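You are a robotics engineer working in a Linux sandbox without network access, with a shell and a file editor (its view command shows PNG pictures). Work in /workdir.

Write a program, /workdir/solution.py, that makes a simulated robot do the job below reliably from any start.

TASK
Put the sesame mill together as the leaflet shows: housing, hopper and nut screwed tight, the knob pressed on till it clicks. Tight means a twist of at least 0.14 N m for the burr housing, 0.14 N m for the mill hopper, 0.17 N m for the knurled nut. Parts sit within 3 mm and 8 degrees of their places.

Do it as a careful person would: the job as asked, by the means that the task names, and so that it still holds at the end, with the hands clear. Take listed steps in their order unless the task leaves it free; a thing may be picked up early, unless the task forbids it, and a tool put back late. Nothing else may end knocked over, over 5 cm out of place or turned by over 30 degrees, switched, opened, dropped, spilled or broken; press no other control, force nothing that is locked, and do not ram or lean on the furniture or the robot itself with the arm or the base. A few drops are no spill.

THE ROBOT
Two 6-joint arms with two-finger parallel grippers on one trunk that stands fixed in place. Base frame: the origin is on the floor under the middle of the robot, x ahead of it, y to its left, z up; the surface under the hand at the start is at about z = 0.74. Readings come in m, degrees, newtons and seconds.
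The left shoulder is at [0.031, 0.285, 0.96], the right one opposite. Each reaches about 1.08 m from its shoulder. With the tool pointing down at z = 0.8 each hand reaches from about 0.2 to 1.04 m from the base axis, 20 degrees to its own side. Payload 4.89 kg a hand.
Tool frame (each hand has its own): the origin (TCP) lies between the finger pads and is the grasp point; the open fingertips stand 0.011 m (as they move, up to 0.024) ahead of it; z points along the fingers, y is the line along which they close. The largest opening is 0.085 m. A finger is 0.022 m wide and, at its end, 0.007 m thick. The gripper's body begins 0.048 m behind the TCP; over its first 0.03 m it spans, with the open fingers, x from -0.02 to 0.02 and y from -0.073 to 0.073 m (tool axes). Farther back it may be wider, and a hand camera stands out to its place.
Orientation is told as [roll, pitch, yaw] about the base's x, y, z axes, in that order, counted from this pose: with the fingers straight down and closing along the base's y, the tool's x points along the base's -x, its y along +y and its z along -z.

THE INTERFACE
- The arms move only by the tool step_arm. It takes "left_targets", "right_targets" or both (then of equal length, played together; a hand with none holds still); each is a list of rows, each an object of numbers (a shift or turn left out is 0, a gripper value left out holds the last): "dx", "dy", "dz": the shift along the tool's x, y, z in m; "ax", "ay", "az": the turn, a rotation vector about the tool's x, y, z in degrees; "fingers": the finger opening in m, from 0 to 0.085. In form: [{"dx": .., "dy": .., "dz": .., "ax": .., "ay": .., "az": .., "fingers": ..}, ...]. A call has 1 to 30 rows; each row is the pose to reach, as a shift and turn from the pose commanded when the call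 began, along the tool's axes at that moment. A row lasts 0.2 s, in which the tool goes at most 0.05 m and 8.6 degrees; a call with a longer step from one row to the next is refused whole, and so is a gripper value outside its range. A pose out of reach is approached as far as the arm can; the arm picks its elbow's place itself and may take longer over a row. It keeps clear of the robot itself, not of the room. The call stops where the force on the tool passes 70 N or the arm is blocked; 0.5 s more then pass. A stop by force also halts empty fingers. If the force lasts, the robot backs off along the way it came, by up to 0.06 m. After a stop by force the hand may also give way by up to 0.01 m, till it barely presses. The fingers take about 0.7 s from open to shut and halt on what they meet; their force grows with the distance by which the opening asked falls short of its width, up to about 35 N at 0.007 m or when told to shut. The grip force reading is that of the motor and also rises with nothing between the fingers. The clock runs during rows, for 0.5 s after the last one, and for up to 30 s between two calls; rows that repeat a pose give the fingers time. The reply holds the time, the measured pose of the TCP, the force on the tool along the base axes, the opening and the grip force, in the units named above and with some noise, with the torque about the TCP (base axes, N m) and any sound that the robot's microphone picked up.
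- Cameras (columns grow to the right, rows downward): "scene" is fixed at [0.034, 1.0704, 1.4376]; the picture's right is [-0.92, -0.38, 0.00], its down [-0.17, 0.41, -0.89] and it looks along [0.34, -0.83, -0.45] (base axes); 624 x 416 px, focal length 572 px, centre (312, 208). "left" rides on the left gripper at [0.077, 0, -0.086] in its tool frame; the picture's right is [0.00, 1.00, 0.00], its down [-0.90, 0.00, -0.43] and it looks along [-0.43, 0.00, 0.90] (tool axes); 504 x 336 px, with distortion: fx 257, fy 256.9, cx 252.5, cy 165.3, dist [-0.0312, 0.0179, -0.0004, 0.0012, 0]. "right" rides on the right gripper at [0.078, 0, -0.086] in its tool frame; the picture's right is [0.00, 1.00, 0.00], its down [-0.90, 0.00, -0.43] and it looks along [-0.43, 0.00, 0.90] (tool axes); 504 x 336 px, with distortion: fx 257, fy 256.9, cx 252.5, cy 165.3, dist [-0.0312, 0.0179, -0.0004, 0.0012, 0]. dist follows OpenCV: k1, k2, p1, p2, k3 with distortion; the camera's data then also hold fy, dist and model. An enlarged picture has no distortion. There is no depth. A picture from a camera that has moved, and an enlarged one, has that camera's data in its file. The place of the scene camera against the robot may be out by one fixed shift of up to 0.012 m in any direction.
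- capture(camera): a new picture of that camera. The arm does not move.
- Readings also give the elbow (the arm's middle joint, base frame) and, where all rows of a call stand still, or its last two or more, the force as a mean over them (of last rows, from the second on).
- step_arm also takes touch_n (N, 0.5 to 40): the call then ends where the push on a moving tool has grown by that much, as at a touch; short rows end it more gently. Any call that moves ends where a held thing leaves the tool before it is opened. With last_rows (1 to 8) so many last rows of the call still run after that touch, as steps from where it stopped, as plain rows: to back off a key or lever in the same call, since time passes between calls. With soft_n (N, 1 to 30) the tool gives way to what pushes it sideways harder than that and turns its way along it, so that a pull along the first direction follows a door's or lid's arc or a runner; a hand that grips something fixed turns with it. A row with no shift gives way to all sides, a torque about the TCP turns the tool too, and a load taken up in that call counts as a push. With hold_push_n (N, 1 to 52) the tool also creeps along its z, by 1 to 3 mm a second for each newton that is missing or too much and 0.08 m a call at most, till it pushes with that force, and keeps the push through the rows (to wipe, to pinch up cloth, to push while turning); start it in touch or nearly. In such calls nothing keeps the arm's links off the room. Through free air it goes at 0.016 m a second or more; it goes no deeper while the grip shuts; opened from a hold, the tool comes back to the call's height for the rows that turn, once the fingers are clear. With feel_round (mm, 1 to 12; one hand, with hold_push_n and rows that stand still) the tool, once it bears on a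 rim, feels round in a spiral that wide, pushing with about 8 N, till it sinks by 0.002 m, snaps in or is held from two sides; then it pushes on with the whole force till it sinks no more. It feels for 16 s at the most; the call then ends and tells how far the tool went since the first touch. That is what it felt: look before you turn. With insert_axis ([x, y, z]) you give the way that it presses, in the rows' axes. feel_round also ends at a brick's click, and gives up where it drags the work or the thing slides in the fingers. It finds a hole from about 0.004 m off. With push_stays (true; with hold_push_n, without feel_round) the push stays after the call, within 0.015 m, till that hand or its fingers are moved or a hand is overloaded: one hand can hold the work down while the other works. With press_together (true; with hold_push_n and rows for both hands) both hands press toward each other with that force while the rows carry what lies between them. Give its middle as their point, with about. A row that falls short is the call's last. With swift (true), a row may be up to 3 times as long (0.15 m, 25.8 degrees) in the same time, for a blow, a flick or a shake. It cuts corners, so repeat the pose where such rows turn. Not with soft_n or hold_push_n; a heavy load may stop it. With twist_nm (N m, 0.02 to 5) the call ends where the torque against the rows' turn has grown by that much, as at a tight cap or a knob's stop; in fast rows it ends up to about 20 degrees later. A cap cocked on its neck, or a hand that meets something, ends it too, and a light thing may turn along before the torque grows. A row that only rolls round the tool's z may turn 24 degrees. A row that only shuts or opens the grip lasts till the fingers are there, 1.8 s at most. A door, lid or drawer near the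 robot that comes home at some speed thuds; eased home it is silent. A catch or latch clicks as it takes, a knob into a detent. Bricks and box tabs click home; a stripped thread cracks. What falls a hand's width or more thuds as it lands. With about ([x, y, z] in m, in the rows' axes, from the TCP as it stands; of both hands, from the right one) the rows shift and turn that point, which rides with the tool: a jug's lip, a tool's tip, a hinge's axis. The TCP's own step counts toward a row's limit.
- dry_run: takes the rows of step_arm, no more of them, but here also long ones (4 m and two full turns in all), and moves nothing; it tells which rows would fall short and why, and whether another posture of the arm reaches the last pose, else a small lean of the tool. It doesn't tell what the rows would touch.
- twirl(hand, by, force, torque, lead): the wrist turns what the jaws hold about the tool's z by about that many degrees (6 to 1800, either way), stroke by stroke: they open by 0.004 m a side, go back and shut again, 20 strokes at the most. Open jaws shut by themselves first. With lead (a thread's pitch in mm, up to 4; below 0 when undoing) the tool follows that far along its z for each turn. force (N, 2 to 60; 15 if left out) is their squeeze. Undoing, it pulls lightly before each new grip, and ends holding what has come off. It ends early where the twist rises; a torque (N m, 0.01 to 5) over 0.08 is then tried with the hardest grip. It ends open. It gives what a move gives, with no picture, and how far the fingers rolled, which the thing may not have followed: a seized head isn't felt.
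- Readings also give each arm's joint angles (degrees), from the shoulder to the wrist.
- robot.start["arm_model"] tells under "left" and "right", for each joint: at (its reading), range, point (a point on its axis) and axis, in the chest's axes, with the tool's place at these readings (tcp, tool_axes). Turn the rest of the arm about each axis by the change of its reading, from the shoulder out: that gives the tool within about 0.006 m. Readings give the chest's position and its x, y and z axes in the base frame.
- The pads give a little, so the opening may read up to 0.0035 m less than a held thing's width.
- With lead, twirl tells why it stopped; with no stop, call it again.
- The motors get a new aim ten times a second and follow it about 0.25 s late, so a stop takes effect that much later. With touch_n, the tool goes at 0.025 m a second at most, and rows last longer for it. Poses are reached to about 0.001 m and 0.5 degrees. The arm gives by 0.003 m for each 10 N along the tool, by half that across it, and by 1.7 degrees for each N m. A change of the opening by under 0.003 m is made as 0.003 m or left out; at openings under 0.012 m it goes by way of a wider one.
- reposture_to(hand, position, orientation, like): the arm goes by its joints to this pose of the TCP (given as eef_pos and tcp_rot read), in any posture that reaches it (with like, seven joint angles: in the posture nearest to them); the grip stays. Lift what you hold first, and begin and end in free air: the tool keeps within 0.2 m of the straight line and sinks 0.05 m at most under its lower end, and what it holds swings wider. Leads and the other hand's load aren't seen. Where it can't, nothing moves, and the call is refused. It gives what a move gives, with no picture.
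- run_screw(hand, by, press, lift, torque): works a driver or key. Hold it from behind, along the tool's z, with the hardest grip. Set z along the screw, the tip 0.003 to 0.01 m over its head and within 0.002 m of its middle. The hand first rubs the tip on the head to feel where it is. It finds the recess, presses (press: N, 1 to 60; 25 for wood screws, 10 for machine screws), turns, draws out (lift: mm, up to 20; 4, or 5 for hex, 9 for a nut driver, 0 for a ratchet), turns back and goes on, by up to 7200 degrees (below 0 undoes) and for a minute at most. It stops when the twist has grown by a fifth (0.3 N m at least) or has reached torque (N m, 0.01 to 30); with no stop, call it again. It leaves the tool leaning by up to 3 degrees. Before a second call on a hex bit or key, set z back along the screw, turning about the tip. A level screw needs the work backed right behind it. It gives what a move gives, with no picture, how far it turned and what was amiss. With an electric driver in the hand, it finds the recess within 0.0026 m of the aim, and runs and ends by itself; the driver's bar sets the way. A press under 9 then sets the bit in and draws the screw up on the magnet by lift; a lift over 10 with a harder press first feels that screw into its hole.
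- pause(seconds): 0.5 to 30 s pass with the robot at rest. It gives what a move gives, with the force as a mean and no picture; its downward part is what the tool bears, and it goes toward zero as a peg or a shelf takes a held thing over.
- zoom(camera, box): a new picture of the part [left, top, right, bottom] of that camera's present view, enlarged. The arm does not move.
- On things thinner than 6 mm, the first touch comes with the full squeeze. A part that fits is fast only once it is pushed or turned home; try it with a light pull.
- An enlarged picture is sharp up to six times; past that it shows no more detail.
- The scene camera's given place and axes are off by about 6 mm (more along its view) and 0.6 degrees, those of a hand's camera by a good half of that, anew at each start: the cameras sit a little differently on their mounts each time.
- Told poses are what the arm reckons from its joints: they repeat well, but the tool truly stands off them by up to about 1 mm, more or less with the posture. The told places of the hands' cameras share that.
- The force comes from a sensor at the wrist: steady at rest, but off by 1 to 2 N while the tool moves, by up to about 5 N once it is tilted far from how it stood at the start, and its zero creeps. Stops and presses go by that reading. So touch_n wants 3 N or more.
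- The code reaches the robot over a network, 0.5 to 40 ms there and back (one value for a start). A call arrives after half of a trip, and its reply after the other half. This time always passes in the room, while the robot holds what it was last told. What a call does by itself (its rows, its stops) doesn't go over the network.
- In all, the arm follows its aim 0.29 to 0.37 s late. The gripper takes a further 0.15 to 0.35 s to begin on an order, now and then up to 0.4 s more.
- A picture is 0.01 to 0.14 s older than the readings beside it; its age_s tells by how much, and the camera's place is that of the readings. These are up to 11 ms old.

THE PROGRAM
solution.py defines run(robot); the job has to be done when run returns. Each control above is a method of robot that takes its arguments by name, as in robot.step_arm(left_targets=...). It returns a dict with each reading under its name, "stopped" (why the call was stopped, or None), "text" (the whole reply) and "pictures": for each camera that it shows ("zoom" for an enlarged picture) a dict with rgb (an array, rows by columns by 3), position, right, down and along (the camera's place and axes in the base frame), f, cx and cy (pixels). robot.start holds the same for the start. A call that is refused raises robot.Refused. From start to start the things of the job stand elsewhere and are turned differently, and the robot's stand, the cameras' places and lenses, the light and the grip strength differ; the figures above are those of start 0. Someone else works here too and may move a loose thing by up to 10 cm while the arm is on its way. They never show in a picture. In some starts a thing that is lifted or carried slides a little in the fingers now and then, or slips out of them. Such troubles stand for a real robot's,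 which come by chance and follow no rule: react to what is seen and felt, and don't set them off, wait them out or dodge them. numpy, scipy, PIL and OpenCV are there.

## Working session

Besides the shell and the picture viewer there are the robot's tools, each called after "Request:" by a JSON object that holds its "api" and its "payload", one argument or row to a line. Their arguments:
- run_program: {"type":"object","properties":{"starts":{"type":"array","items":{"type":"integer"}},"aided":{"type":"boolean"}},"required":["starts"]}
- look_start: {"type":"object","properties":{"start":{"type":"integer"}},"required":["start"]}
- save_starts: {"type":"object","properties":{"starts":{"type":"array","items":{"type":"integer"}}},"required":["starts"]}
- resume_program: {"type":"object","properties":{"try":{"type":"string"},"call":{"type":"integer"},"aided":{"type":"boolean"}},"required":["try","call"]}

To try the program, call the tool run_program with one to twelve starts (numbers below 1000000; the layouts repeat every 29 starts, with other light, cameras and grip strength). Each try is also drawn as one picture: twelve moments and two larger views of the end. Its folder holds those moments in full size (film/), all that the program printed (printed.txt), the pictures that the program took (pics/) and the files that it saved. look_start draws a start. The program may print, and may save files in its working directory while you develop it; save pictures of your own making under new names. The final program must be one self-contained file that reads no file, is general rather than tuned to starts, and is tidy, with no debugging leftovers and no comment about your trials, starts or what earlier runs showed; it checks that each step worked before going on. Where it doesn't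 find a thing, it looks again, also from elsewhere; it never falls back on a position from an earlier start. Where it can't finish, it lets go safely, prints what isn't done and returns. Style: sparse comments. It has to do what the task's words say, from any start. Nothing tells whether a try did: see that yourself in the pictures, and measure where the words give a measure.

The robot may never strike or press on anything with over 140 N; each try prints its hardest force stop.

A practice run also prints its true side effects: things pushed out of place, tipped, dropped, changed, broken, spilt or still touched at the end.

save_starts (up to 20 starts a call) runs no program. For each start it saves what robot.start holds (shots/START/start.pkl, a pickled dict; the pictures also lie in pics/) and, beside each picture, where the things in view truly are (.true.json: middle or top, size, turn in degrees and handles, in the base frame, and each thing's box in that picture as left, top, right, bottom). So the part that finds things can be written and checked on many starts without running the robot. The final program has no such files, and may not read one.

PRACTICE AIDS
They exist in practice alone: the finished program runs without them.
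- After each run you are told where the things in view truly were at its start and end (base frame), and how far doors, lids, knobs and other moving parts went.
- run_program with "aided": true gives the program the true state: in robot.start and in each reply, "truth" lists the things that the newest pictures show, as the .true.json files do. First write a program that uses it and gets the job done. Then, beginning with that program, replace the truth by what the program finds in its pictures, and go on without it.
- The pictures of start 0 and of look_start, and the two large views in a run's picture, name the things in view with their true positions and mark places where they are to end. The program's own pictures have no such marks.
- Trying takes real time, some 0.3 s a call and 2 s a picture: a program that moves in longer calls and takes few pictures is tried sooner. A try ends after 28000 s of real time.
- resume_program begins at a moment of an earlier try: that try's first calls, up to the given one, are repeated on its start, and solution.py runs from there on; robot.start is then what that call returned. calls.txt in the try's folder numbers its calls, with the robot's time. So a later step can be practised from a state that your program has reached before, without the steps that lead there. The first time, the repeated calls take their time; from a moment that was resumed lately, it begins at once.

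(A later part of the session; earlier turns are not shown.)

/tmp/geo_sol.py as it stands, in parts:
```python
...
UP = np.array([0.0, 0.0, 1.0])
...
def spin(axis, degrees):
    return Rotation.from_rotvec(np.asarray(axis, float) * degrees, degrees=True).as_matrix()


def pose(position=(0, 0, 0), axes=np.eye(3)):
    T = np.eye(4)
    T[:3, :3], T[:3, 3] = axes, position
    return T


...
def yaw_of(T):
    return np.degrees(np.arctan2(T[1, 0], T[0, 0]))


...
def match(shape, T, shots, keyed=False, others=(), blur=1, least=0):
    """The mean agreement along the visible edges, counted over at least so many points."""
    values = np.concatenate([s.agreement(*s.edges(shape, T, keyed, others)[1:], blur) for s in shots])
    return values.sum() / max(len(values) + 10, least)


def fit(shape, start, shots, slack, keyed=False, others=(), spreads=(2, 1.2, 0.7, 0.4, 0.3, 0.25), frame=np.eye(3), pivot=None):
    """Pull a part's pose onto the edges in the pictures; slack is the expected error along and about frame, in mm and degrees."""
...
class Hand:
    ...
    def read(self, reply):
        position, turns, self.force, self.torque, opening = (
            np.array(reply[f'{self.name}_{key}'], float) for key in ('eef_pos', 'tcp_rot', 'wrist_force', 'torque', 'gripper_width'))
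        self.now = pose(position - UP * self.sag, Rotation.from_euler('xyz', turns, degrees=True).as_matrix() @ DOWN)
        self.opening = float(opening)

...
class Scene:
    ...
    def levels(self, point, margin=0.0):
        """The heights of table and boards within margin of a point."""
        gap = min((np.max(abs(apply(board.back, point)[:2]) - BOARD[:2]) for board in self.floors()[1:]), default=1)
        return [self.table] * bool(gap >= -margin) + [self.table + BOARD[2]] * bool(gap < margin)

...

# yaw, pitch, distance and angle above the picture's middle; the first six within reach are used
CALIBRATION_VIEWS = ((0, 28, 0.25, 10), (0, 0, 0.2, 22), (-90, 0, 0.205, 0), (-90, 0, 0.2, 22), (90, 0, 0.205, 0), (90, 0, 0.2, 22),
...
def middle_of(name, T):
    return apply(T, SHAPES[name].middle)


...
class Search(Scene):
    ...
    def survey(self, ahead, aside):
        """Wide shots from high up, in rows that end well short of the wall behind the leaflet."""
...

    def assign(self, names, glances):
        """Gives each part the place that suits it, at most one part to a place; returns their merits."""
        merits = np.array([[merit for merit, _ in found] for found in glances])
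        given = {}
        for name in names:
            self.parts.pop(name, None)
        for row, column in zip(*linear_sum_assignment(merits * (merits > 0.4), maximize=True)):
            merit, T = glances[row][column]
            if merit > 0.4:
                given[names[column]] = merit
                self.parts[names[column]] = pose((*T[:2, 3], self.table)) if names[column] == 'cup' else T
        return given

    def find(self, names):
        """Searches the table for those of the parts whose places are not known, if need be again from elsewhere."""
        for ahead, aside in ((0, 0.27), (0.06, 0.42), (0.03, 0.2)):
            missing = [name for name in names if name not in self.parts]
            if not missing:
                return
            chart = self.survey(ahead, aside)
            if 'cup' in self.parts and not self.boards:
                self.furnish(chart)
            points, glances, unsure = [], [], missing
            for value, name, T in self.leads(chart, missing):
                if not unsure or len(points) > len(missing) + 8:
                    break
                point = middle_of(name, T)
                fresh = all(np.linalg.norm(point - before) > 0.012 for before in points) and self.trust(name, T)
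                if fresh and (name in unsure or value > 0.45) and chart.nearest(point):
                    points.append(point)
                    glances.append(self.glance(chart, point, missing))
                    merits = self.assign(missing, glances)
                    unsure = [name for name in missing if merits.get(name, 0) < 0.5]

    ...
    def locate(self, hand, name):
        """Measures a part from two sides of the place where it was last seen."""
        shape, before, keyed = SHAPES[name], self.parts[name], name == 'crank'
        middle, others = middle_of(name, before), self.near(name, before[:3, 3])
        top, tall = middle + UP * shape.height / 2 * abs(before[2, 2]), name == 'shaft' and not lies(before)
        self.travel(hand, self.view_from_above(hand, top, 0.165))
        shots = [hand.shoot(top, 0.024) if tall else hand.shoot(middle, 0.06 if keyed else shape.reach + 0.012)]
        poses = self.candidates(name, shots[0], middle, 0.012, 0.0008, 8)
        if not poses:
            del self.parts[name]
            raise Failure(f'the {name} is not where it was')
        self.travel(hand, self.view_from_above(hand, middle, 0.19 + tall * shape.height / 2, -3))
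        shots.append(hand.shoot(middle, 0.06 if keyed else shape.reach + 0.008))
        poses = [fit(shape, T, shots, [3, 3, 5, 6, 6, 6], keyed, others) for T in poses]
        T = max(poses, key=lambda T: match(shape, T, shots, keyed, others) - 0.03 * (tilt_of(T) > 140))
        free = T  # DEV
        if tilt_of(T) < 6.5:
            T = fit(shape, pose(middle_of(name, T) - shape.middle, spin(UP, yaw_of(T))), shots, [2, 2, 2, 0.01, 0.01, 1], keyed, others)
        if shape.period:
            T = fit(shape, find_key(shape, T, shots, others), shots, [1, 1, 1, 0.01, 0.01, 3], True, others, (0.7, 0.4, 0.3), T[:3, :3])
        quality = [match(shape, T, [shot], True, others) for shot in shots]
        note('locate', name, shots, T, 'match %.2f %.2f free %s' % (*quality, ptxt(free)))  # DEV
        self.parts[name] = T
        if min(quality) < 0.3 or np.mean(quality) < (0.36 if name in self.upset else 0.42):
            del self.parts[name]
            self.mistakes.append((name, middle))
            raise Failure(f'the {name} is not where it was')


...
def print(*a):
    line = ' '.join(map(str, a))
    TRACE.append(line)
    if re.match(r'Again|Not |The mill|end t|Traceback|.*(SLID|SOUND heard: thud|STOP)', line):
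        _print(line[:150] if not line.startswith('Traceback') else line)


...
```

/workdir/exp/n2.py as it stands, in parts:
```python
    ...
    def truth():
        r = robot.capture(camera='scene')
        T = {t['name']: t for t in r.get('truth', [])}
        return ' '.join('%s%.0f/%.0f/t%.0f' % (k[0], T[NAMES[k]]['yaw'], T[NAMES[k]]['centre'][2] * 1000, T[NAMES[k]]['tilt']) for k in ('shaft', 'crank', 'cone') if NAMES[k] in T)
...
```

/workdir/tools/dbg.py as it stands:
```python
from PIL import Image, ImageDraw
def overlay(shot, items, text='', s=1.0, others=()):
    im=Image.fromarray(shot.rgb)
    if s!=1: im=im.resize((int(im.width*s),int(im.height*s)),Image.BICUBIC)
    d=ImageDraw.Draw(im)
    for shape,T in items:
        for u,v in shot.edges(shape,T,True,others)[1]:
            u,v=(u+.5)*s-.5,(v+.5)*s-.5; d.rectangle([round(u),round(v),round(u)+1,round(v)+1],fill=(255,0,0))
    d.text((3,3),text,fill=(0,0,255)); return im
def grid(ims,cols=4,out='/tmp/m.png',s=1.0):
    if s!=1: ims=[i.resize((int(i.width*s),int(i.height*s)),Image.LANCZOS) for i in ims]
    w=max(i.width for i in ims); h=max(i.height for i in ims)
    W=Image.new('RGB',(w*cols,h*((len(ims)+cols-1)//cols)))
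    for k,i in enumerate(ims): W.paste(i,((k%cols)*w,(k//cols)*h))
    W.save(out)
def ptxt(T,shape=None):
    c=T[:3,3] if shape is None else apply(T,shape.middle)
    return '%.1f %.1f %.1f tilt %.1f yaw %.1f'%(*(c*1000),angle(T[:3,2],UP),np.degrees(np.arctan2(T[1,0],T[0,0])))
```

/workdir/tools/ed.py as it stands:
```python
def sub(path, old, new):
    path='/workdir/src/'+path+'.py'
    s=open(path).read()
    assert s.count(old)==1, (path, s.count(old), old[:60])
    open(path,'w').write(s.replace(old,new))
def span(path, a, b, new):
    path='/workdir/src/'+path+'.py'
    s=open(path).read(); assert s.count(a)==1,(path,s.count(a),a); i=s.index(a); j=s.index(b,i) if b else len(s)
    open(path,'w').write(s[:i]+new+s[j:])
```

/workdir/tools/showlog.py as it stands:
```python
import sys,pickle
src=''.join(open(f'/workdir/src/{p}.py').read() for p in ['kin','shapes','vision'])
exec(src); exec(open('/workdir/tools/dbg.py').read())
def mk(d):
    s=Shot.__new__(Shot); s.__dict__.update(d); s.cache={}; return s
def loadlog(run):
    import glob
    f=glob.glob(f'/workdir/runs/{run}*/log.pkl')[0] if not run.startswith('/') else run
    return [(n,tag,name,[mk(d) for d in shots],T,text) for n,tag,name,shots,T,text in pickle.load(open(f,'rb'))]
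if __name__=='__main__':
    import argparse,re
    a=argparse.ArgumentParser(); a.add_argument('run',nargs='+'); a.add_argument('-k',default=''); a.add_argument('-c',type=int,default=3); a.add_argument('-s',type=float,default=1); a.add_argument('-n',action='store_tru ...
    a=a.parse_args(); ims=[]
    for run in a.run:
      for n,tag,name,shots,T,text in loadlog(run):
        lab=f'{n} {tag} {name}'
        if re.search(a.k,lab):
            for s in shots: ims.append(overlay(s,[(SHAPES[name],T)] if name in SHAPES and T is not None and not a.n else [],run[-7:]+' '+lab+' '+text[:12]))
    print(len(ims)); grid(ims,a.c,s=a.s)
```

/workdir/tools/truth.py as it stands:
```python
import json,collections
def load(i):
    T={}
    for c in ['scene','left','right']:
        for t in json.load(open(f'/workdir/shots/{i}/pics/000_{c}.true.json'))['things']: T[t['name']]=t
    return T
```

Request:
{"api": "run_program", "payload": {
  "starts": [1,2,3,4,5,6,12,16]
}}

```text
start 1: the program ran to its end; ended at 181 s after 96 calls; force stops 0; side effects: none; picture: runs/038_start1/film.png
truly, at the start (base frame, m): mill cup middle [0.512, 0.022, 0.763], turned 26.0 degrees; mill shaft middle [0.614, 0.235, 0.803], turned -86.0 degrees; cone burr middle [0.489, 0.288, 0.762], turned -39.0 degrees; ring burr middle [0.626, 0.377, 0.761], turned 49.0 degrees; spacer sleeve middle [0.527, 0.416, 0.771], turned -42.0 degrees; hopper lid middle [0.436, -0.094, 0.748], turned -85.0 degrees; mill crank middle [0.61, -0.296, 0.768], turned -98.0 degrees; burr housing middle [0.386, 0.091, 0.755], turned 168.0 degrees; mill hopper middle [0.498, -0.179, 0.772], turned 28.0 degrees; knurled nut middle [0.487, -0.324, 0.757], turned -40.0 degrees; crank knob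 middle [0.419, -0.509, 0.752], turned -100.0 degrees; burr board middle [0.518, 0.309, 0.752], turned -86.0 degrees; crank board middle [0.516, -0.322, 0.749], turned -98.0 degrees; mill leaflet middle [0.812, -0.05, 0.873], turned -94.0 degrees
truly, at the end (base frame, m): mill cup middle [0.512, 0.022, 0.763], turned 26.0 degrees; mill shaft middle [0.614, 0.235, 0.803], turned -86.0 degrees; cone burr middle [0.489, 0.288, 0.762], turned -39.0 degrees; ring burr middle [0.626, 0.377, 0.761], turned 49.0 degrees; spacer sleeve middle [0.527, 0.416, 0.771], turned -42.0 degrees; hopper lid middle [0.436, -0.094, 0.748], turned -85.0 degrees; mill crank middle [0.61, -0.296, 0.768], turned -98.0 degrees; burr housing middle [0.386, 0.091, 0.755], turned 168.0 degrees; mill hopper middle [0.498, -0.179, 0.772], turned 28.0 degrees; knurled nut middle [0.487, -0.324, 0.757], turned -40.0 degrees; crank knob middle [0.419, -0.509, 0.752], turned -100.0 degrees; burr board middle [0.518, 0.309, 0.752], turned -86.0 degrees; crank board middle [0.516, -0.322, 0.749], turned -98.0 degrees
Not found: []
end t=181 calls=96

start 2: the program ran to its end; ended at 247 s after 135 calls; force stops 0; side effects: none; picture: runs/038_start2/film.png
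truly, at the start (base frame, m): mill cup middle [0.655, 0.056, 0.763], turned 99.0 degrees; mill shaft middle [0.646, 0.276, 0.803], turned -89.0 degrees; cone burr middle [0.599, 0.35, 0.762], turned -104.0 degrees; ring burr middle [0.601, 0.157, 0.752], turned 14.0 degrees; spacer sleeve middle [0.869, 0.288, 0.762], turned 46.0 degrees; hopper lid middle [0.486, -0.383, 0.757], turned -143.0 degrees; mill crank middle [0.639, -0.205, 0.768], turned -80.0 degrees; burr housing middle [0.387, 0.36, 0.758], turned -56.0 degrees; mill hopper middle [0.789, -0.252, 0.765], turned 94.0 degrees; knurled nut middle [0.585, -0.195, 0.757], turned -102.0 degrees; crank knob middle [0.523, -0.031, 0.752], turned -53.0 degrees; crank board middle [0.557, -0.258, 0.749], turned -80.0 degrees; burr board middle [0.555, 0.355, 0.752], turned -89.0 degrees; mill leaflet middle [0.884, 0.039, 0.873], turned -94.0 degrees
truly, at the end (base frame, m): mill cup middle [0.655, 0.056, 0.763], turned 99.0 degrees; mill shaft middle [0.646, 0.276, 0.803], turned -89.0 degrees; cone burr middle [0.599, 0.35, 0.762], turned -104.0 degrees; ring burr middle [0.601, 0.157, 0.752], turned 14.0 degrees; spacer sleeve middle [0.869, 0.288, 0.762], turned 46.0 degrees; hopper lid middle [0.486, -0.383, 0.757], turned -143.0 degrees; mill crank middle [0.639, -0.205, 0.768], turned -80.0 degrees; burr housing middle [0.387, 0.36, 0.758], turned -56.0 degrees; mill hopper middle [0.789, -0.252, 0.765], turned 94.0 degrees; knurled nut middle [0.585, -0.195, 0.757], turned -102.0 degrees; crank knob middle [0.523, -0.031, 0.752], turned -53.0 degrees; crank board middle [0.557, -0.258, 0.749], turned -80.0 degrees; burr board middle [0.555, 0.355, 0.752], turned -89.0 degrees
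Not found: []
end t=247 calls=135

start 3: the program ran to its end; ended at 196 s after 104 calls; force stops 0; side effects: none; picture: runs/038_start3/film.png
truly, at the start (base frame, m): mill cup middle [0.6, -0.069, 0.763], turned 24.0 degrees; mill shaft middle [0.66, 0.195, 0.803], turned -79.0 degrees; cone burr middle [0.556, 0.286, 0.762], turned -158.0 degrees; ring burr middle [0.442, 0.19, 0.761], turned -79.0 degrees; spacer sleeve middle [0.509, 0.376, 0.771], turned 177.0 degrees; hopper lid middle [0.514, -0.248, 0.757], turned -148.0 degrees; mill crank middle [0.673, -0.32, 0.768], turned -88.0 degrees; burr housing middle [0.619, 0.112, 0.76], turned -65.0 degrees; mill hopper middle [0.42, -0.388, 0.77], turned -21.0 degrees; knurled nut middle [0.577, -0.391, 0.757], turned 48.0 degrees; crank knob middle [0.514, -0.427, 0.761], turned 128.0 degrees; burr board middle [0.556, 0.255, 0.752], turned -79.0 degrees; crank board middle [0.584, -0.361, 0.749], turned -88.0 degrees; mill leaflet middle [0.859, -0.083, 0.873], turned -94.0 degrees
truly, at the end (base frame, m): mill cup middle [0.6, -0.069, 0.763], turned 24.0 degrees; mill shaft middle [0.66, 0.195, 0.803], turned -79.0 degrees; cone burr middle [0.556, 0.286, 0.762], turned -158.0 degrees; ring burr middle [0.442, 0.19, 0.761], turned -79.0 degrees; spacer sleeve middle [0.509, 0.376, 0.771], turned 177.0 degrees; hopper lid middle [0.514, -0.248, 0.757], turned -148.0 degrees; mill crank middle [0.673, -0.32, 0.768], turned -88.0 degrees; burr housing middle [0.619, 0.112, 0.76], turned -65.0 degrees; mill hopper middle [0.42, -0.388, 0.77], turned -21.0 degrees; knurled nut middle [0.577, -0.391, 0.757], turned 48.0 degrees; crank knob middle [0.514, -0.427, 0.761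], turned 128.0 degrees; burr board middle [0.556, 0.255, 0.752], turned -79.0 degrees; crank board middle [0.584, -0.361, 0.749], turned -88.0 degrees
Not found: []
end t=196 calls=104

start 4: the program ran to its end; ended at 187 s after 98 calls; force stops 0; side effects: none; picture: runs/038_start4/film.png
truly, at the start (base frame, m): mill cup middle [0.617, -0.103, 0.763], turned 136.0 degrees; mill shaft middle [0.668, 0.085, 0.803], turned -94.0 degrees; cone burr middle [0.536, 0.185, 0.762], turned 124.0 degrees; ring burr middle [0.67, 0.142, 0.761], turned -41.0 degrees; spacer sleeve middle [0.619, 0.078, 0.771], turned 145.0 degrees; hopper lid middle [0.46, -0.182, 0.748], turned -151.0 degrees; mill crank middle [0.639, -0.375, 0.768], turned -75.0 degrees; burr housing middle [0.41, 0.284, 0.755], turned 91.0 degrees; mill hopper middle [0.623, -0.57, 0.771], turned 99.0 degrees; knurled nut middle [0.541, -0.422, 0.757], turned -167.0 degrees; crank knob middle [0.611, -0.237, 0.752], turned -166.0 degrees; crank board middle [0.562, -0.435, 0.749], turned -75.0 degrees; burr board middle [0.583, 0.17, 0.752], turned -94.0 degrees
truly, at the end (base frame, m): mill cup middle [0.617, -0.103, 0.763], turned 136.0 degrees; mill shaft middle [0.668, 0.085, 0.803], turned -94.0 degrees; cone burr middle [0.536, 0.185, 0.762], turned 124.0 degrees; ring burr middle [0.67, 0.142, 0.761], turned -41.0 degrees; spacer sleeve middle [0.619, 0.078, 0.771], turned 145.0 degrees; hopper lid middle [0.46, -0.182, 0.748], turned -151.0 degrees; mill crank middle [0.639, -0.375, 0.768], turned -75.0 degrees; burr housing middle [0.41, 0.284, 0.755], turned 91.0 degrees; mill hopper middle [0.623, -0.57, 0.771], turned 99.0 degrees; knurled nut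 middle [0.541, -0.422, 0.757], turned -167.0 degrees; crank knob middle [0.611, -0.237, 0.752], turned -166.0 degrees; burr board middle [0.583, 0.17, 0.752], turned -94.0 degrees; crank board middle [0.562, -0.435, 0.749], turned -75.0 degrees; mill leaflet middle [0.888, -0.151, 0.873], turned -85.0 degrees
Not found: []
end t=187 calls=98

start 5: the program ran to its end; ended at 180 s after 94 calls; force stops 0; side effects: none; picture: runs/038_start5/film.png
truly, at the start (base frame, m): mill cup middle [0.507, 0.007, 0.763], turned 83.0 degrees; mill shaft middle [0.473, 0.169, 0.803], turned -90.0 degrees; cone burr middle [0.434, 0.282, 0.762], turned 95.0 degrees; ring burr middle [0.319, 0.199, 0.761], turned 111.0 degrees; spacer sleeve middle [0.255, 0.23, 0.771], turned 70.0 degrees; hopper lid middle [0.501, -0.367, 0.757], turned -101.0 degrees; mill crank middle [0.508, -0.268, 0.768], turned -90.0 degrees; burr housing middle [0.511, 0.385, 0.762], turned -159.0 degrees; mill hopper middle [0.282, -0.175, 0.77], turned 131.0 degrees; knurled nut middle [0.379, -0.332, 0.757], turned -118.0 degrees; crank knob middle [0.404, -0.2, 0.761], turned -175.0 degrees; mill leaflet middle [0.729, -0.099, 0.873], turned -100.0 degrees; crank board middle [0.418, -0.306, 0.749], turned -90.0 degrees; burr board middle [0.384, 0.249, 0.752], turned -90.0 degrees
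truly, at the end (base frame, m): mill cup middle [0.507, 0.007, 0.763], turned 83.0 degrees; mill shaft middle [0.473, 0.169, 0.803], turned -90.0 degrees; cone burr middle [0.434, 0.282, 0.762], turned 95.0 degrees; ring burr middle [0.319, 0.199, 0.761], turned 111.0 degrees; spacer sleeve middle [0.255, 0.23, 0.771], turned 70.0 degrees; hopper lid middle [0.501, -0.367, 0.757], turned -101.0 degrees; mill crank middle [0.508, -0.268, 0.768], turned -90.0 degrees; burr housing middle [0.511, 0.385, 0.762], turned -159.0 degrees; mill hopper middle [0.282, -0.175, 0.77], turned 131.0 degrees; knurled nut middle [0.379, -0.332, 0.757], turned -118.0 degrees; crank knob middle [0.404, -0.2, 0.761], turned -175.0 degrees; burr board middle [0.384, 0.249, 0.752], turned -90.0 degrees; crank board middle [0.418, -0.306, 0.749], turned -90.0 degrees; mill leaflet middle [0.729, -0.099, 0.873], turned -100.0 degrees
Not found: []
end t=180 calls=94

start 6: the program ran to its end; ended at 177 s after 95 calls; force stops 0; side effects: none; picture: runs/038_start6/film.png
truly, at the start (base frame, m): mill cup middle [0.469, -0.079, 0.763], turned 168.0 degrees; mill shaft middle [0.527, 0.126, 0.803], turned -89.0 degrees; cone burr middle [0.484, 0.21, 0.762], turned -25.0 degrees; ring burr middle [0.312, 0.187, 0.761], turned 21.0 degrees; spacer sleeve middle [0.578, 0.368, 0.762], turned -18.0 degrees; hopper lid middle [0.566, -0.191, 0.748], turned -72.0 degrees; mill crank middle [0.554, -0.332, 0.768], turned -86.0 degrees; burr housing middle [0.449, 0.095, 0.764], turned 20.0 degrees; mill hopper middle [0.336, -0.175, 0.765], turned 60.0 degrees; knurled nut middle [0.423, -0.378, 0.757], turned 3.0 degrees; crank knob middle [0.582, -0.113,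 0.752], turned -126.0 degrees; crank board middle [0.467, -0.377, 0.749], turned -86.0 degrees; burr board middle [0.435, 0.203, 0.752], turned -89.0 degrees; mill leaflet middle [0.777, -0.02, 0.873], turned -80.0 degrees
truly, at the end (base frame, m): mill cup middle [0.469, -0.079, 0.763], turned 168.0 degrees; mill shaft middle [0.527, 0.126, 0.803], turned -89.0 degrees; cone burr middle [0.484, 0.21, 0.762], turned -25.0 degrees; ring burr middle [0.312, 0.187, 0.761], turned 21.0 degrees; spacer sleeve middle [0.578, 0.368, 0.762], turned -18.0 degrees; hopper lid middle [0.566, -0.191, 0.748], turned -72.0 degrees; mill crank middle [0.554, -0.332, 0.768], turned -86.0 degrees; burr housing middle [0.449, 0.095, 0.764], turned 20.0 degrees; mill hopper middle [0.336, -0.175, 0.765], turned 60.0 degrees; knurled nut middle [0.423, -0.378, 0.757], turned 3.0 degrees; crank knob middle [0.582, -0.113, 0.752], turned -126.0 degrees; burr board middle [0.435, 0.203, 0.752], turned -89.0 degrees; crank board middle [0.467, -0.377, 0.749], turned -86.0 degrees
Not found: []
end t=177 calls=95

start 12: the program ran to its end; ended at 180 s after 91 calls; force stops 0; side effects: none; picture: runs/038_start12/film.png
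truly, at the start (base frame, m): mill cup middle [0.435, -0.056, 0.763], turned 152.0 degrees; mill shaft middle [0.527, 0.108, 0.803], turned -91.0 degrees; cone burr middle [0.433, 0.231, 0.762], turned -36.0 degrees; ring burr middle [0.514, 0.183, 0.761], turned 29.0 degrees; spacer sleeve middle [0.561, 0.34, 0.747], turned 178.0 degrees; hopper lid middle [0.28, -0.411, 0.757], turned 112.0 degrees; mill crank middle [0.493, -0.35, 0.768], turned -90.0 degrees; burr housing middle [0.289, 0.251, 0.762], turned -48.0 degrees; mill hopper middle [0.599, -0.4, 0.765], turned 27.0 degrees; knurled nut middle [0.442, -0.373, 0.757], turned -45.0 degrees; crank knob middle [0.402, -0.469, 0.761], turned 17.0 degrees; burr board middle [0.438, 0.189, 0.752], turned -91.0 degrees; mill leaflet middle [0.717, -0.105, 0.873], turned -92.0 degrees; crank board middle [0.403, -0.387, 0.749], turned -90.0 degrees
truly, at the end (base frame, m): mill cup middle [0.435, -0.056, 0.763], turned 152.0 degrees; mill shaft middle [0.527, 0.108, 0.803], turned -91.0 degrees; cone burr middle [0.433, 0.231, 0.762], turned -36.0 degrees; ring burr middle [0.514, 0.183, 0.761], turned 29.0 degrees; spacer sleeve middle [0.561, 0.34, 0.747], turned 178.0 degrees; hopper lid middle [0.28, -0.411, 0.757], turned 112.0 degrees; mill crank middle [0.493, -0.35, 0.768], turned -90.0 degrees; burr housing middle [0.289, 0.251, 0.762], turned -48.0 degrees; mill hopper middle [0.599, -0.4, 0.765], turned 27.0 degrees; knurled nut middle [0.442, -0.373, 0.757], turned -45.0 degrees; crank knob middle [0.402, -0.469, 0.761], turned 17.0 degrees; burr board middle [0.438, 0.189, 0.752], turned -91.0 degrees; crank board middle [0.403, -0.387, 0.749], turned -90.0 degrees
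Not found: []
end t=180 calls=91

start 16: the program ran to its end; ended at 222 s after 122 calls; force stops 0; side effects: none; picture: runs/038_start16/film.png
truly, at the start (base frame, m): mill cup middle [0.458, 0.007, 0.763], turned 109.0 degrees; mill shaft middle [0.545, 0.292, 0.803], turned -95.0 degrees; cone burr middle [0.514, 0.394, 0.762], turned 65.0 degrees; ring burr middle [0.352, 0.453, 0.761], turned 4.0 degrees; spacer sleeve middle [0.578, 0.522, 0.747], turned 174.0 degrees; hopper lid middle [0.318, -0.031, 0.748], turned 131.0 degrees; mill crank middle [0.562, -0.21, 0.768], turned -87.0 degrees; burr housing middle [0.316, 0.152, 0.755], turned 171.0 degrees; mill hopper middle [0.575, 0.018, 0.765], turned -166.0 degrees; knurled nut middle [0.421, -0.293, 0.757], turned -21.0 degrees; crank knob middle [0.517, -0.374, 0.761], turned -115.0 degrees; crank board middle [0.474, -0.253, 0.749], turned -87.0 degrees; burr board middle [0.463, 0.38, 0.752], turned -95.0 degrees; mill leaflet middle [0.75, -0.006, 0.873], turned -85.0 degrees
truly, at the end (base frame, m): mill cup middle [0.458, 0.007, 0.763], turned 109.0 degrees; mill shaft middle [0.545, 0.292, 0.803], turned -95.0 degrees; cone burr middle [0.514, 0.394, 0.762], turned 65.0 degrees; ring burr middle [0.352, 0.453, 0.761], turned 4.0 degrees; spacer sleeve middle [0.578, 0.522, 0.747], turned 174.0 degrees; hopper lid middle [0.318, -0.031, 0.748], turned 131.0 degrees; mill crank middle [0.562, -0.21, 0.768], turned -87.0 degrees; burr housing middle [0.316, 0.152, 0.755], turned 171.0 degrees; mill hopper middle [0.575, 0.018, 0.765], turned -166.0 degrees; knurled nut middle [0.421, -0.293, 0.757], turned -21.0 degrees; crank knob middle [0.517, -0.374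, 0.761], turned -115.0 degrees; burr board middle [0.463, 0.38, 0.752], turned -95.0 degrees; crank board middle [0.474, -0.253, 0.749], turned -87.0 degrees
Not found: []
end t=222 calls=122
```

```bash
cd /workdir && cat > tools/found.py <<'EOF'
import sys,re,numpy as np
exec(open('/workdir/tools/truth.py').read())
NAMES = dict(cup='mill cup', shaft='mill shaft', cone='cone burr', ring='ring burr', sleeve='spacer sleeve', lid='hopper lid', crank='mill crank', housing='burr housing', hopper='mill hopper', nut='knurled nut', knob='crank knob')
for run in sys.argv[1:]:
    i=int(run.split('start')[1])%29; T=load(i); tr=open(run+'/trace.txt').read().split('\n')
    P={k:np.array(T[n]['centre'])*1000 for k,n in NAMES.items() if n in T}
    f=[l for l in tr if l.startswith('found')]
    if f: print(run,{k:int(np.linalg.norm(np.array(v)-P[k])) for k,v in eval(f[0][6:]).items() if k in P and np.linalg.norm(np.array(v)-P[k])>(36 if k=='crank' else 4)})
    out=[]
    for l in tr:
        if ' glance ' in l:
            p=np.array(eval(l.split('@')[1]))*1000; m=re.findall(r'([a-z]+) (-?\d\.\d\d)',l.split(')')[-1])
            true=[k for k in P if np.linalg.norm(P[k][:2]-p[:2])<(55 if k=='crank' else 25)]
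            out.append('%s:'%('+'.join(true) or '-')+','.join(('' if a in true else a[:3])+b[1:] for a,b in m[:2]))
    print('   ',' '.join(out))
EOF
python tools/found.py runs/038*
```

```text
runs/038_start1 {}
    cup:.63 lid:.85,hop.38 cone:.71,cra.30 ring:.77,kno.42 nut:.77,kno.54 sleeve:.77,kno.32 housing:.70,hop.39 knob:.70,rin.24 crank:.72,con.49 hopper:.64,hou.33 shaft:.64,kno.29
runs/038_start12 {'sleeve': 9}
    cup:.64 ring:.72,kno.35 cone:.62,cra.34 crank:.75,con.34 nut:.74,kno.59 lid:.65,kno.37 hopper:.68,lid.40 sleeve:.62,kno.25 knob:.65,lid.18 housing:.53,hop.42 -:sle.40,kno.36 shaft:.66,kno.41
runs/038_start16 {'sleeve': 5}
    cup:.62 ring:.71,hop.29 lid:.78,kno.40 cone:.66,cra.34 nut:.74,kno.63 crank:.76,con.44 knob:.63,sle.15 housing:.61,hop.46 hopper:.62,lid.41 -:kno.33,sle.24 sleeve:.42,kno.26 -:sle.34,hop.22 -:sle.28,kno.27 shaft:.53,kno.40 -:hou.02,rin.02 -:kno.12,sle.06 -:sle.32,kno.21 -:sle.17,cra.16 -:kno.42,sle.33 -:hou.03,rin.02
runs/038_start2 {'ring': 6}
    cup:.74 ring:.49,hop.31 cone:.66,cra.38 lid:.76,kno.33 sleeve:.73,con.18 hopper:.71,sle.36 crank:.75,con.45 crank+nut:.67,kno.50 knob:.74,rin.30 housing:.51,hop.38 shaft:.57,kno.35 -:sle.20,cra.11 -:sle.31,cra.21 -:sle.35,kno.23 -:rin.08,lid.07 -:hou.18,rin.15 -:sle.23,kno.22 crank:sle.27,kno.23 -:sle.19,rin.14 -:sle.22,cra.19
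runs/038_start3 {}
    cup:.59 ring:.76,kno.33 cone:.70,cra.34 lid:.78,hop.28 nut:.73,kno.54 crank:.74,con.36 hopper:.68,rin.32 sleeve:.70,kno.22 housing:.64,rin.37 knob:.61,sle.22 -:sle.26,cra.18 shaft:.64,kno.36
runs/038_start4 {}
    cup:.59 ring:.70,hop.29 lid:.76,hop.35 cone:.65,cra.36 sleeve:.76,kno.28 housing:.64,hop.42 knob:.69,sle.24 crank:.74,con.44 nut:.72,kno.63 shaft:.64,kno.30 hopper:.56,lid.37
runs/038_start5 {}
    cup:.65 ring:.75,kno.31 cone:.65,cra.45 sleeve:.71,con.38 nut:.80,kno.60 crank:.74,con.38 knob:.68,rin.23 hopper:.64,rin.45 lid:.63,kno.35 housing:.64,hop.40 shaft:.66,kno.45
runs/038_start6 {}
    cup:.57 lid:.76,kno.40 ring:.78,hop.30 sleeve:.82,con.21 hopper:.70,rin.36 nut:.76,kno.60 cone:.60,cra.24 knob:.65,rin.26 crank:.71,con.41 housing:.67,rin.44 shaft:.58,kno.35
```

```bash
cd /workdir && grep -h "glance sleeve" runs/038_start1[26]/trace.txt | cut -c1-120; grep "glance ring" runs/038_start2/trace.txt | head -1; n1=$(grep -h "glance sleeve" runs/038_start12/trace.txt | head -1 | sed 's/\[\([0-9]*\).*/\1/'); n2=$(grep -h "sleeve 0.42" runs/038_start16/trace.txt | head -1 | sed 's/\[\([0-9]*\).*/\1/'); n3=$(grep -h "glance ring" runs/038_start2/trace.txt | head -1 | sed 's/\[\([0-9]*\).*/\1/'); python tools/showlog.py 038_start12 -k "^$n1 " -c 2 -s 1; cp /tmp/m.png /tmp/a.png; python tools/showlog.py 038_start16 -k "^$n2 " -c 2 -s 1; cp /tmp/m.png /tmp/b.png; python tools/showlog.py 038_start2 -k "^$n3 " -c 2 -s 1; python -c "
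from PIL import Image
ims=[Image.open(f'/tmp/{k}.png') for k in 'abm']
im=Image.new('RGB',(ims[0].size[0],sum(i.size[1] for i in ims))); y=0
for i in ims: im.paste(i,(0,y)); y+=i.size[1]
im.save('/tmp/m.png')"
```

```text
[81] glance sleeve (562.3 360.8 758.7 t97.0>-90 y91.2) sleeve 0.62 knob 0.25 crank 0.19 @0.5505,0.3380,0.7477
[87] glance sleeve (307.5 -266.2 761.8 t100.4>180 y-0.3) sleeve 0.40 knob 0.36 shaft 0.28 @0.2715,-0.2550,0.8030
[94] glance sleeve (582.1 547.3 745.7 t88.1>-91 y-90.7) sleeve 0.42 knob 0.26 ring 0.18 @0.5825,0.5260,0.7478
[96] glance sleeve (319.4 442.0 752.5 t100.4>178 y-0.2) sleeve 0.34 hopper 0.22 crank 0.21 @0.2895,0.4525,0.7478
[99] glance sleeve (386.4 -380.0 750.0 t95.2>-176 y3.3) sleeve 0.28 knob 0.27 crank 0.22 @0.3630,-0.3790,0.7568
[112] glance sleeve (374.3 -135.7 746.2 t90.6>-177 y1.2) sleeve 0.32 knob 0.21 crank 0.15 @0.3505,-0.1415,0.7568
[116] glance sleeve (495.2 635.1 745.3 t85.6>-4 y-1.9) sleeve 0.17 crank 0.16 knob 0.08 @0.5150,0.6310,0.7478
[68] glance ring (601.9 155.3 735.6 t9.1>-0 y59.5) ring 0.49 hopper 0.31 cone 0.27 @0.6020,0.1545,0.7519
2
2
2
```

View /tmp/m.png

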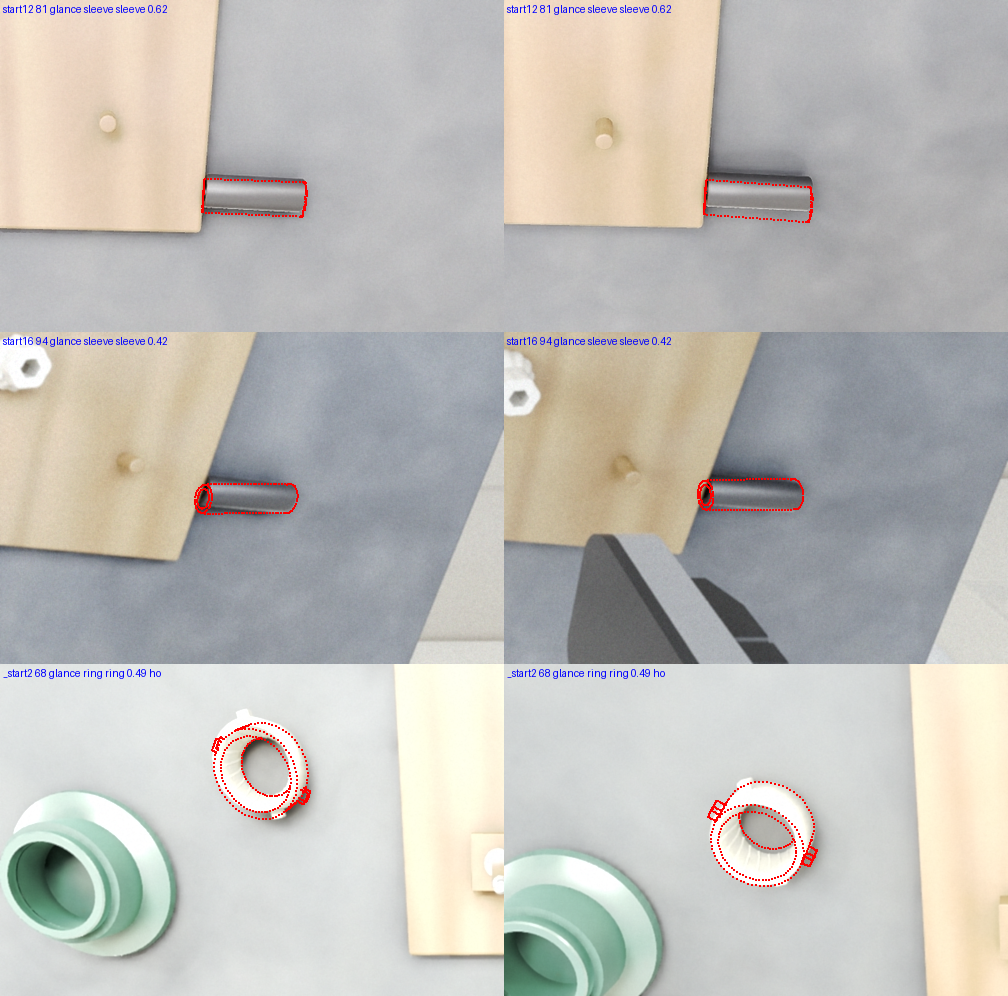

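```bash
cd /workdir && grep -H " locate " runs/03[3457]*/trace.txt | python -c "
import sys,re
for l in sys.stdin:
    m=re.search(r'start(\d+).*\[(\d+)\] locate (\w+) \((\S+) (\S+) (\S+) t(\S+)>\S+ y\S+\) match (\S+) (\S+)',l)
    s,n,name,x,y,z,t,a,b=m.groups(); z=float(z); t=float(t)
    if float(b)>0.3 and t<8 and min(abs(z-740),abs(z-749),abs(z-759) if name=='crank' else 9)>1.3 or 0<t<8: print(l.split('/')[1],l.split(':',1)[1].strip())
"
```

```text
034_start13 [126] locate shaft (678.8 285.4 750.4 t0.0>-100 y-28.4) match 0.56 0.46 free (679.1 286.0 750.2 t0.6>-110 y-0.0)
034_start13 [170] locate ring (779.3 488.1 741.4 t0.0>-130 y25.1) match 0.73 0.65 free (779.8 488.2 741.3 t1.4>-163 y60.5)
034_start13 [215] locate hopper (667.9 -333.5 750.5 t0.0>153 y-0.0) match 0.69 0.74 free (668.1 -333.6 750.4 t0.2>150 y-0.0)
034_start13 [256] locate lid (548.9 -16.3 741.5 t0.0>167 y90.0) match 0.88 0.74 free (549.1 -16.4 741.5 t0.8>159 y90.0)
034_start13 [599] locate nut (647.8 -192.4 743.9 t7.1>-131 y-0.0) match 0.27 0.33 free (647.8 -192.4 743.9 t7.1>-131 y-0.0)
034_start18 [163] locate ring (748.4 254.9 741.5 t0.0>-112 y-102.7) match 0.72 0.59 free (748.8 255.0 741.2 t1.1>-161 y-90.3)
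034_start18 [185] locate sleeve (504.6 446.5 740.1 t4.6>177 y0.1) match 0.81 0.69 free (504.6 446.5 740.1 t4.6>177 y0.1)
034_start18 [248] locate lid (497.7 -432.2 750.4 t0.0>156 y-179.9) match 0.81 0.75 free (497.7 -432.2 750.4 t0.2>142 y-179.9)
034_start18 [270] locate crank (665.3 -279.7 760.7 t0.0>-175 y-93.9) match 0.73 0.73 free (665.5 -279.7 760.8 t1.6>169 y-94.1)
034_start18 [426] locate knob (701.4 -190.9 741.5 t0.0>24 y-0.0) match 0.80 0.76 free (701.2 -191.3 741.6 t1.2>50 y-0.0)
034_start8 [183] locate cone (757.6 395.1 747.2 t0.0>-161 y1.5) match 0.75 0.72 free (758.0 395.2 747.4 t1.0>-179 y0.0)
034_start8 [315] locate crank (869.7 -196.1 757.0 t0.0>-153 y-94.2) match 0.75 0.73 free (870.0 -196.1 757.0 t1.7>-175 y-94.4)
034_start8 [340] locate nut (776.3 -205.1 747.2 t0.0>-177 y-0.0) match 0.76 0.68 free (776.5 -205.1 747.2 t0.6>154 y-0.0)
035_start18 [227] locate lid (497.6 -432.1 750.4 t0.0>175 y-0.0) match 0.82 0.75 free (497.7 -432.2 750.4 t0.3>165 y-0.0)
035_start18 [273] locate nut (571.8 -325.2 746.3 t0.0>180 y-0.0) match 0.61 0.56 free (572.2 -325.3 746.8 t2.5>166 y-0.0)
037_start41 [145] locate shaft (526.8 107.6 750.4 t0.0>-137 y-25.0) match 0.66 0.46 free (527.0 107.7 750.6 t0.3>-152 y0.0)
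037_start41 [187] locate ring (513.4 182.7 750.5 t0.0>-163 y-150.7) match 0.74 0.74 free (513.8 182.8 750.2 t1.1>-175 y-179.9)
037_start45 [131] locate shaft (545.3 292.1 750.4 t0.0>95 y-26.1) match 0.62 0.49 free (545.3 291.9 750.8 t0.5>158 y0.0)
```

```bash
cd /workdir && cat > /tmp/e.py <<'EOF'
exec(open('/workdir/tools/ed.py').read())
sub('search', '''            T = fit(shape, pose(middle_of(name, T) - shape.middle, spin(UP, yaw_of(T))), shots, [2, 2, 2, 0.01, 0.01, 1], keyed, others)
''', '''            foot = middle_of(name, T) - shape.middle
            starts = [pose((*foot[:2], z), spin(UP, yaw_of(T))) for z in [foot[2], *self.levels(foot, 0.03)] if abs(z - foot[2]) < 0.005]
            poses = [fit(shape, start, shots, [2, 2, 1, 0.01, 0.01, 1], keyed, others) for start in starts]
            T = max(poses, key=lambda T: match(shape, T, shots, keyed, others))
''')
sub('search', '''    def assign(self, names, glances):''', '''    def assign(self, names, glances, least):''')
sub('search', "merits * (merits > 0.4)", "merits * (merits > least)")
sub('search', "if merit > 0.4:", "if merit > least:")
sub('search', "self.assign(missing, glances)", "self.assign(missing, glances, least)")
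sub('search', '''        for ahead, aside in ((0, 0.27), (0.06, 0.42), (0.03, 0.2)):
''', '''        for attempt, least in enumerate((0.4, 0.37, 0.33)):
''')
sub('search', "chart = self.survey(ahead, aside)", "chart = self.survey(*SURVEYS[(attempt + len(self.mistakes) // 2) % 3])")
sub('search', '''# yaw, pitch, distance and angle''', '''# how far ahead the rows of survey poses begin, and how far aside they run
SURVEYS = (0, 0.27), (0.06, 0.42), (0.03, 0.2)
# yaw, pitch, distance and angle''')
EOF
python /tmp/e.py && python tools/build.py --out /tmp/sol.py && python tools/relocate.py "nut|knob" 0 035_start18 037_start37 2>&1 | cut -c1-200 | tail -12; python tools/build.py --exp exp/f1.py --out /tmp/geo_sol.py; (SOL=/tmp/geo_sol.py python tools/geo.py $(seq 0 14) > /tmp/g1.txt 2>&1 & SOL=/tmp/geo_sol.py python tools/geo.py $(seq 15 28) > /tmp/g2.txt 2>&1; wait); cat /tmp/g1.txt /tmp/g2.txt | cut -c1-210
```

```text
037_start37 444 nut was 776.9 -205.1 749.2 tilt 0.0 yaw -0.0 0.79 0.68 now 776.9 -205.1 749.2 tilt 0.0 yaw -0.1 0.79 0.68 ok 0.1s
037_start37 570 knob was 666.7 -336.1 759.5 tilt 82.8 yaw 166.0 0.75 0.54 now 666.7 -336.1 759.5 tilt 82.8 yaw -177.2 0.76 0.54 ok 0.4s
037_start37 588 knob was 681.5 -333.1 749.2 tilt 0.0 yaw 0.0 0.79 0.61 now 681.5 -333.1 749.2 tilt 0.0 yaw 0.0 0.79 0.61 ok 0.4s
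0 ok rows 1671 calls 267 slack 4.0 ('lid', 'right', '(227.5 -208.5 829.2 t0.0>2 y-0.0)', 'travel', 'locate') leaflet 42 ('sleeve',) [] [] 11s
1 ok rows 1609 calls 256 slack 16.0 ('knob', 'right', '(419.0 -509.0 772.7 t0.0>58 y-0.0)', 'take', 'fetch') leaflet 58 ('crank',) [] [] 10s
2 ok rows 1597 calls 255 slack 10.0 ('housing', 'left', '(387.0 360.0 773.3 t0.0>0 y4.0)', 'take', 'fetch') leaflet 10 ('sleeve',) [] [] 11s
3 ok rows 1568 calls 255 slack 15.0 ('hopper', 'right', '(420.0 -388.0 794.3 t0.0>85 y-6.0)', 'take', 'fetch') leaflet 50 ('crank',) [] [] 10s
4 ok rows 1560 calls 256 slack 16.0 ('housing', 'left', '(410.0 284.0 770.3 t0.0>-85 y1.0)', 'take', 'fetch') leaflet 182 ('knob',) [] [] 10s
5 ok rows 1606 calls 266 slack 5.0 ('knob', 'right', '(383.0 -201.8 800.4 t25.0>-175 y5.0)', 'travel', 'take') leaflet 30 ('knob',) ['knob5.0'] [] 10s
6 ok rows 1581 calls 256 slack 12.0 ('ring', 'left', '(312.0 187.0 789.2 t0.0>0 y6.0)', 'take', 'fetch') leaflet 17 ('knob',) [] [] 10s
7 ok rows 1585 calls 255 slack 15.0 ('sleeve', 'left', '(415.0 344.0 797.6 t0.0>0 y-5.0)', 'take', 'fetch') leaflet 54 ('hopper',) [] [] 10s
8 ok rows 1754 calls 277 slack 6.0 ('prep', 'left', '(891.5 66.0 864.6 t0.0>-68 y45.0)', 'travel', 'locate') leaflet 44 ('ring',) [] [] 11s
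9 ok rows 1688 calls 266 slack 19.0 ('sleeve', 'left', '(446.0 473.0 797.6 t0.0>-90 y-6.0)', 'take', 'fetch') leaflet 51 ('knob',) [] [] 13s
10 ok rows 1617 calls 257 slack 19.0 ('nut', 'right', '(700.0 37.0 902.4 t0.0>-2 y-178.6)', 'regrip', 'screw_nut') leaflet 197 ('sleeve',) [] [] 11s
11 ok rows 1618 calls 256 slack 8.0 ('lid', 'right', '(381.0 -420.0 774.3 t0.0>-178 y-0.0)', 'take', 'fetch') leaflet 63 ('sleeve',) [] [] 11s
12 ok rows 1780 calls 288 slack 2.0 ('lid', 'right', '(280.5 -445.8 831.6 t15.0>-90 y90.0)', 'travel', 'locate') leaflet 46 ('hopper',) ['lid9.9'] [] 18s
13 ok rows 1593 calls 257 slack 15.0 ('knob', 'right', '(725.4 141.8 945.9 t0.0>-107 y-0.0)', 'travel', 'sight') leaflet 45 ('ring',) [] [] 11s
14 ok rows 1558 calls 254 slack 20.0 ('hopper', 'right', '(450.0 -451.0 795.3 t0.0>0 y4.0)', 'take', 'fetch') leaflet 52 ('sleeve',) [] [] 10s
15 ok rows 1627 calls 268 slack 7.0 ('hopper', 'right', '(269.4 -247.8 851.9 t0.0>0 y0.0)', 'travel', 'locate') leaflet 34 ('housing',) [] [] 13s
16 ok rows 1695 calls 267 slack 5.0 ('ring', 'left', '(352.0 453.0 789.2 t0.0>0 y4.0)', 'take', 'fetch') leaflet 46 ('hopper',) ['ring4.5'] [] 16s
17 ok rows 1656 calls 268 slack 3.0 ('sleeve', 'left', '(282.8 279.4 828.6 t0.0>0 y-0.0)', 'travel', 'locate') leaflet 51 ('housing',) [] [] 14s
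18 ok rows 1663 calls 258 slack 14.0 ('knob', 'right', '(682.1 -202.5 817.9 t58.0>-150 y-150.0)', 'travel', 'set_down') leaflet 22 ('ring',) [] [] 10s
19 ok rows 1595 calls 266 slack 6.0 ('housing', 'left', '(336.0 278.0 777.3 t0.0>0 y6.0)', 'take', 'fetch') leaflet 82 ('shaft',) ['housing10.7'] [] 11s
20 ok rows 1595 calls 256 slack 21.0 ('lid', 'right', '(458.0 -495.0 774.3 t0.0>-180 y0.0)', 'take', 'fetch') leaflet 290 ('sleeve',) [] [] 9s
21 ok rows 1757 calls 290 slack 3.0 ('hopper', 'right', '(269.2 -307.1 854.9 t0.0>0 y0.0)', 'travel', 'locate') leaflet 39 ('knob',) ['knob9.8'] [] 15s
22 ok rows 1617 calls 255 slack 16.0 ('knob', 'right', '(431.0 -406.0 781.7 t0.0>-117 y-0.0)', 'take', 'fetch') leaflet 47 ('housing',) [] [] 10s
23 ok rows 1639 calls 256 slack 9.0 ('knob', 'right', '(445.5 -111.1 838.1 t58.0>-120 y-120.0)', 'travel', 'locate') leaflet 60 ('housing',) [] [] 9s
24 ok rows 1655 calls 266 slack 5.0 ('hopper', 'right', '(317.7 -428.8 852.9 t0.0>0 y0.0)', 'travel', 'locate') leaflet 72 ('housing',) [] [] 13s
25 ok rows 1635 calls 255 slack 15.0 ('lid', 'right', '(416.0 -511.0 775.3 t0.0>0 y-5.0)', 'take', 'fetch') leaflet 85 ('crank',) [] [] 10s
26 ok rows 1699 calls 259 slack 24.0 ('nut', 'right', '(599.0 -98.0 903.8 t0.0>0 y170.0)', 'regrip', 'screw_nut') leaflet 45 ('crank',) [] [] 11s
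27 ok rows 1575 calls 256 slack 24.0 ('nut', 'left', '(614.1 159.8 872.0 t52.0>95 y-85.0)', 'screw_nut', '<lambda>') leaflet 160 ('knob',) [] [] 9s
28 ok rows 1560 calls 255 slack 20.0 ('knob', 'right', '(548.5 -366.7 802.6 t25.0>-150 y30.0)', 'let_go', 'set_down') leaflet 86 ('crank',) [] [] 10s
```

```bash
cd /workdir && python tools/build.py
```

```text
(no output)
```

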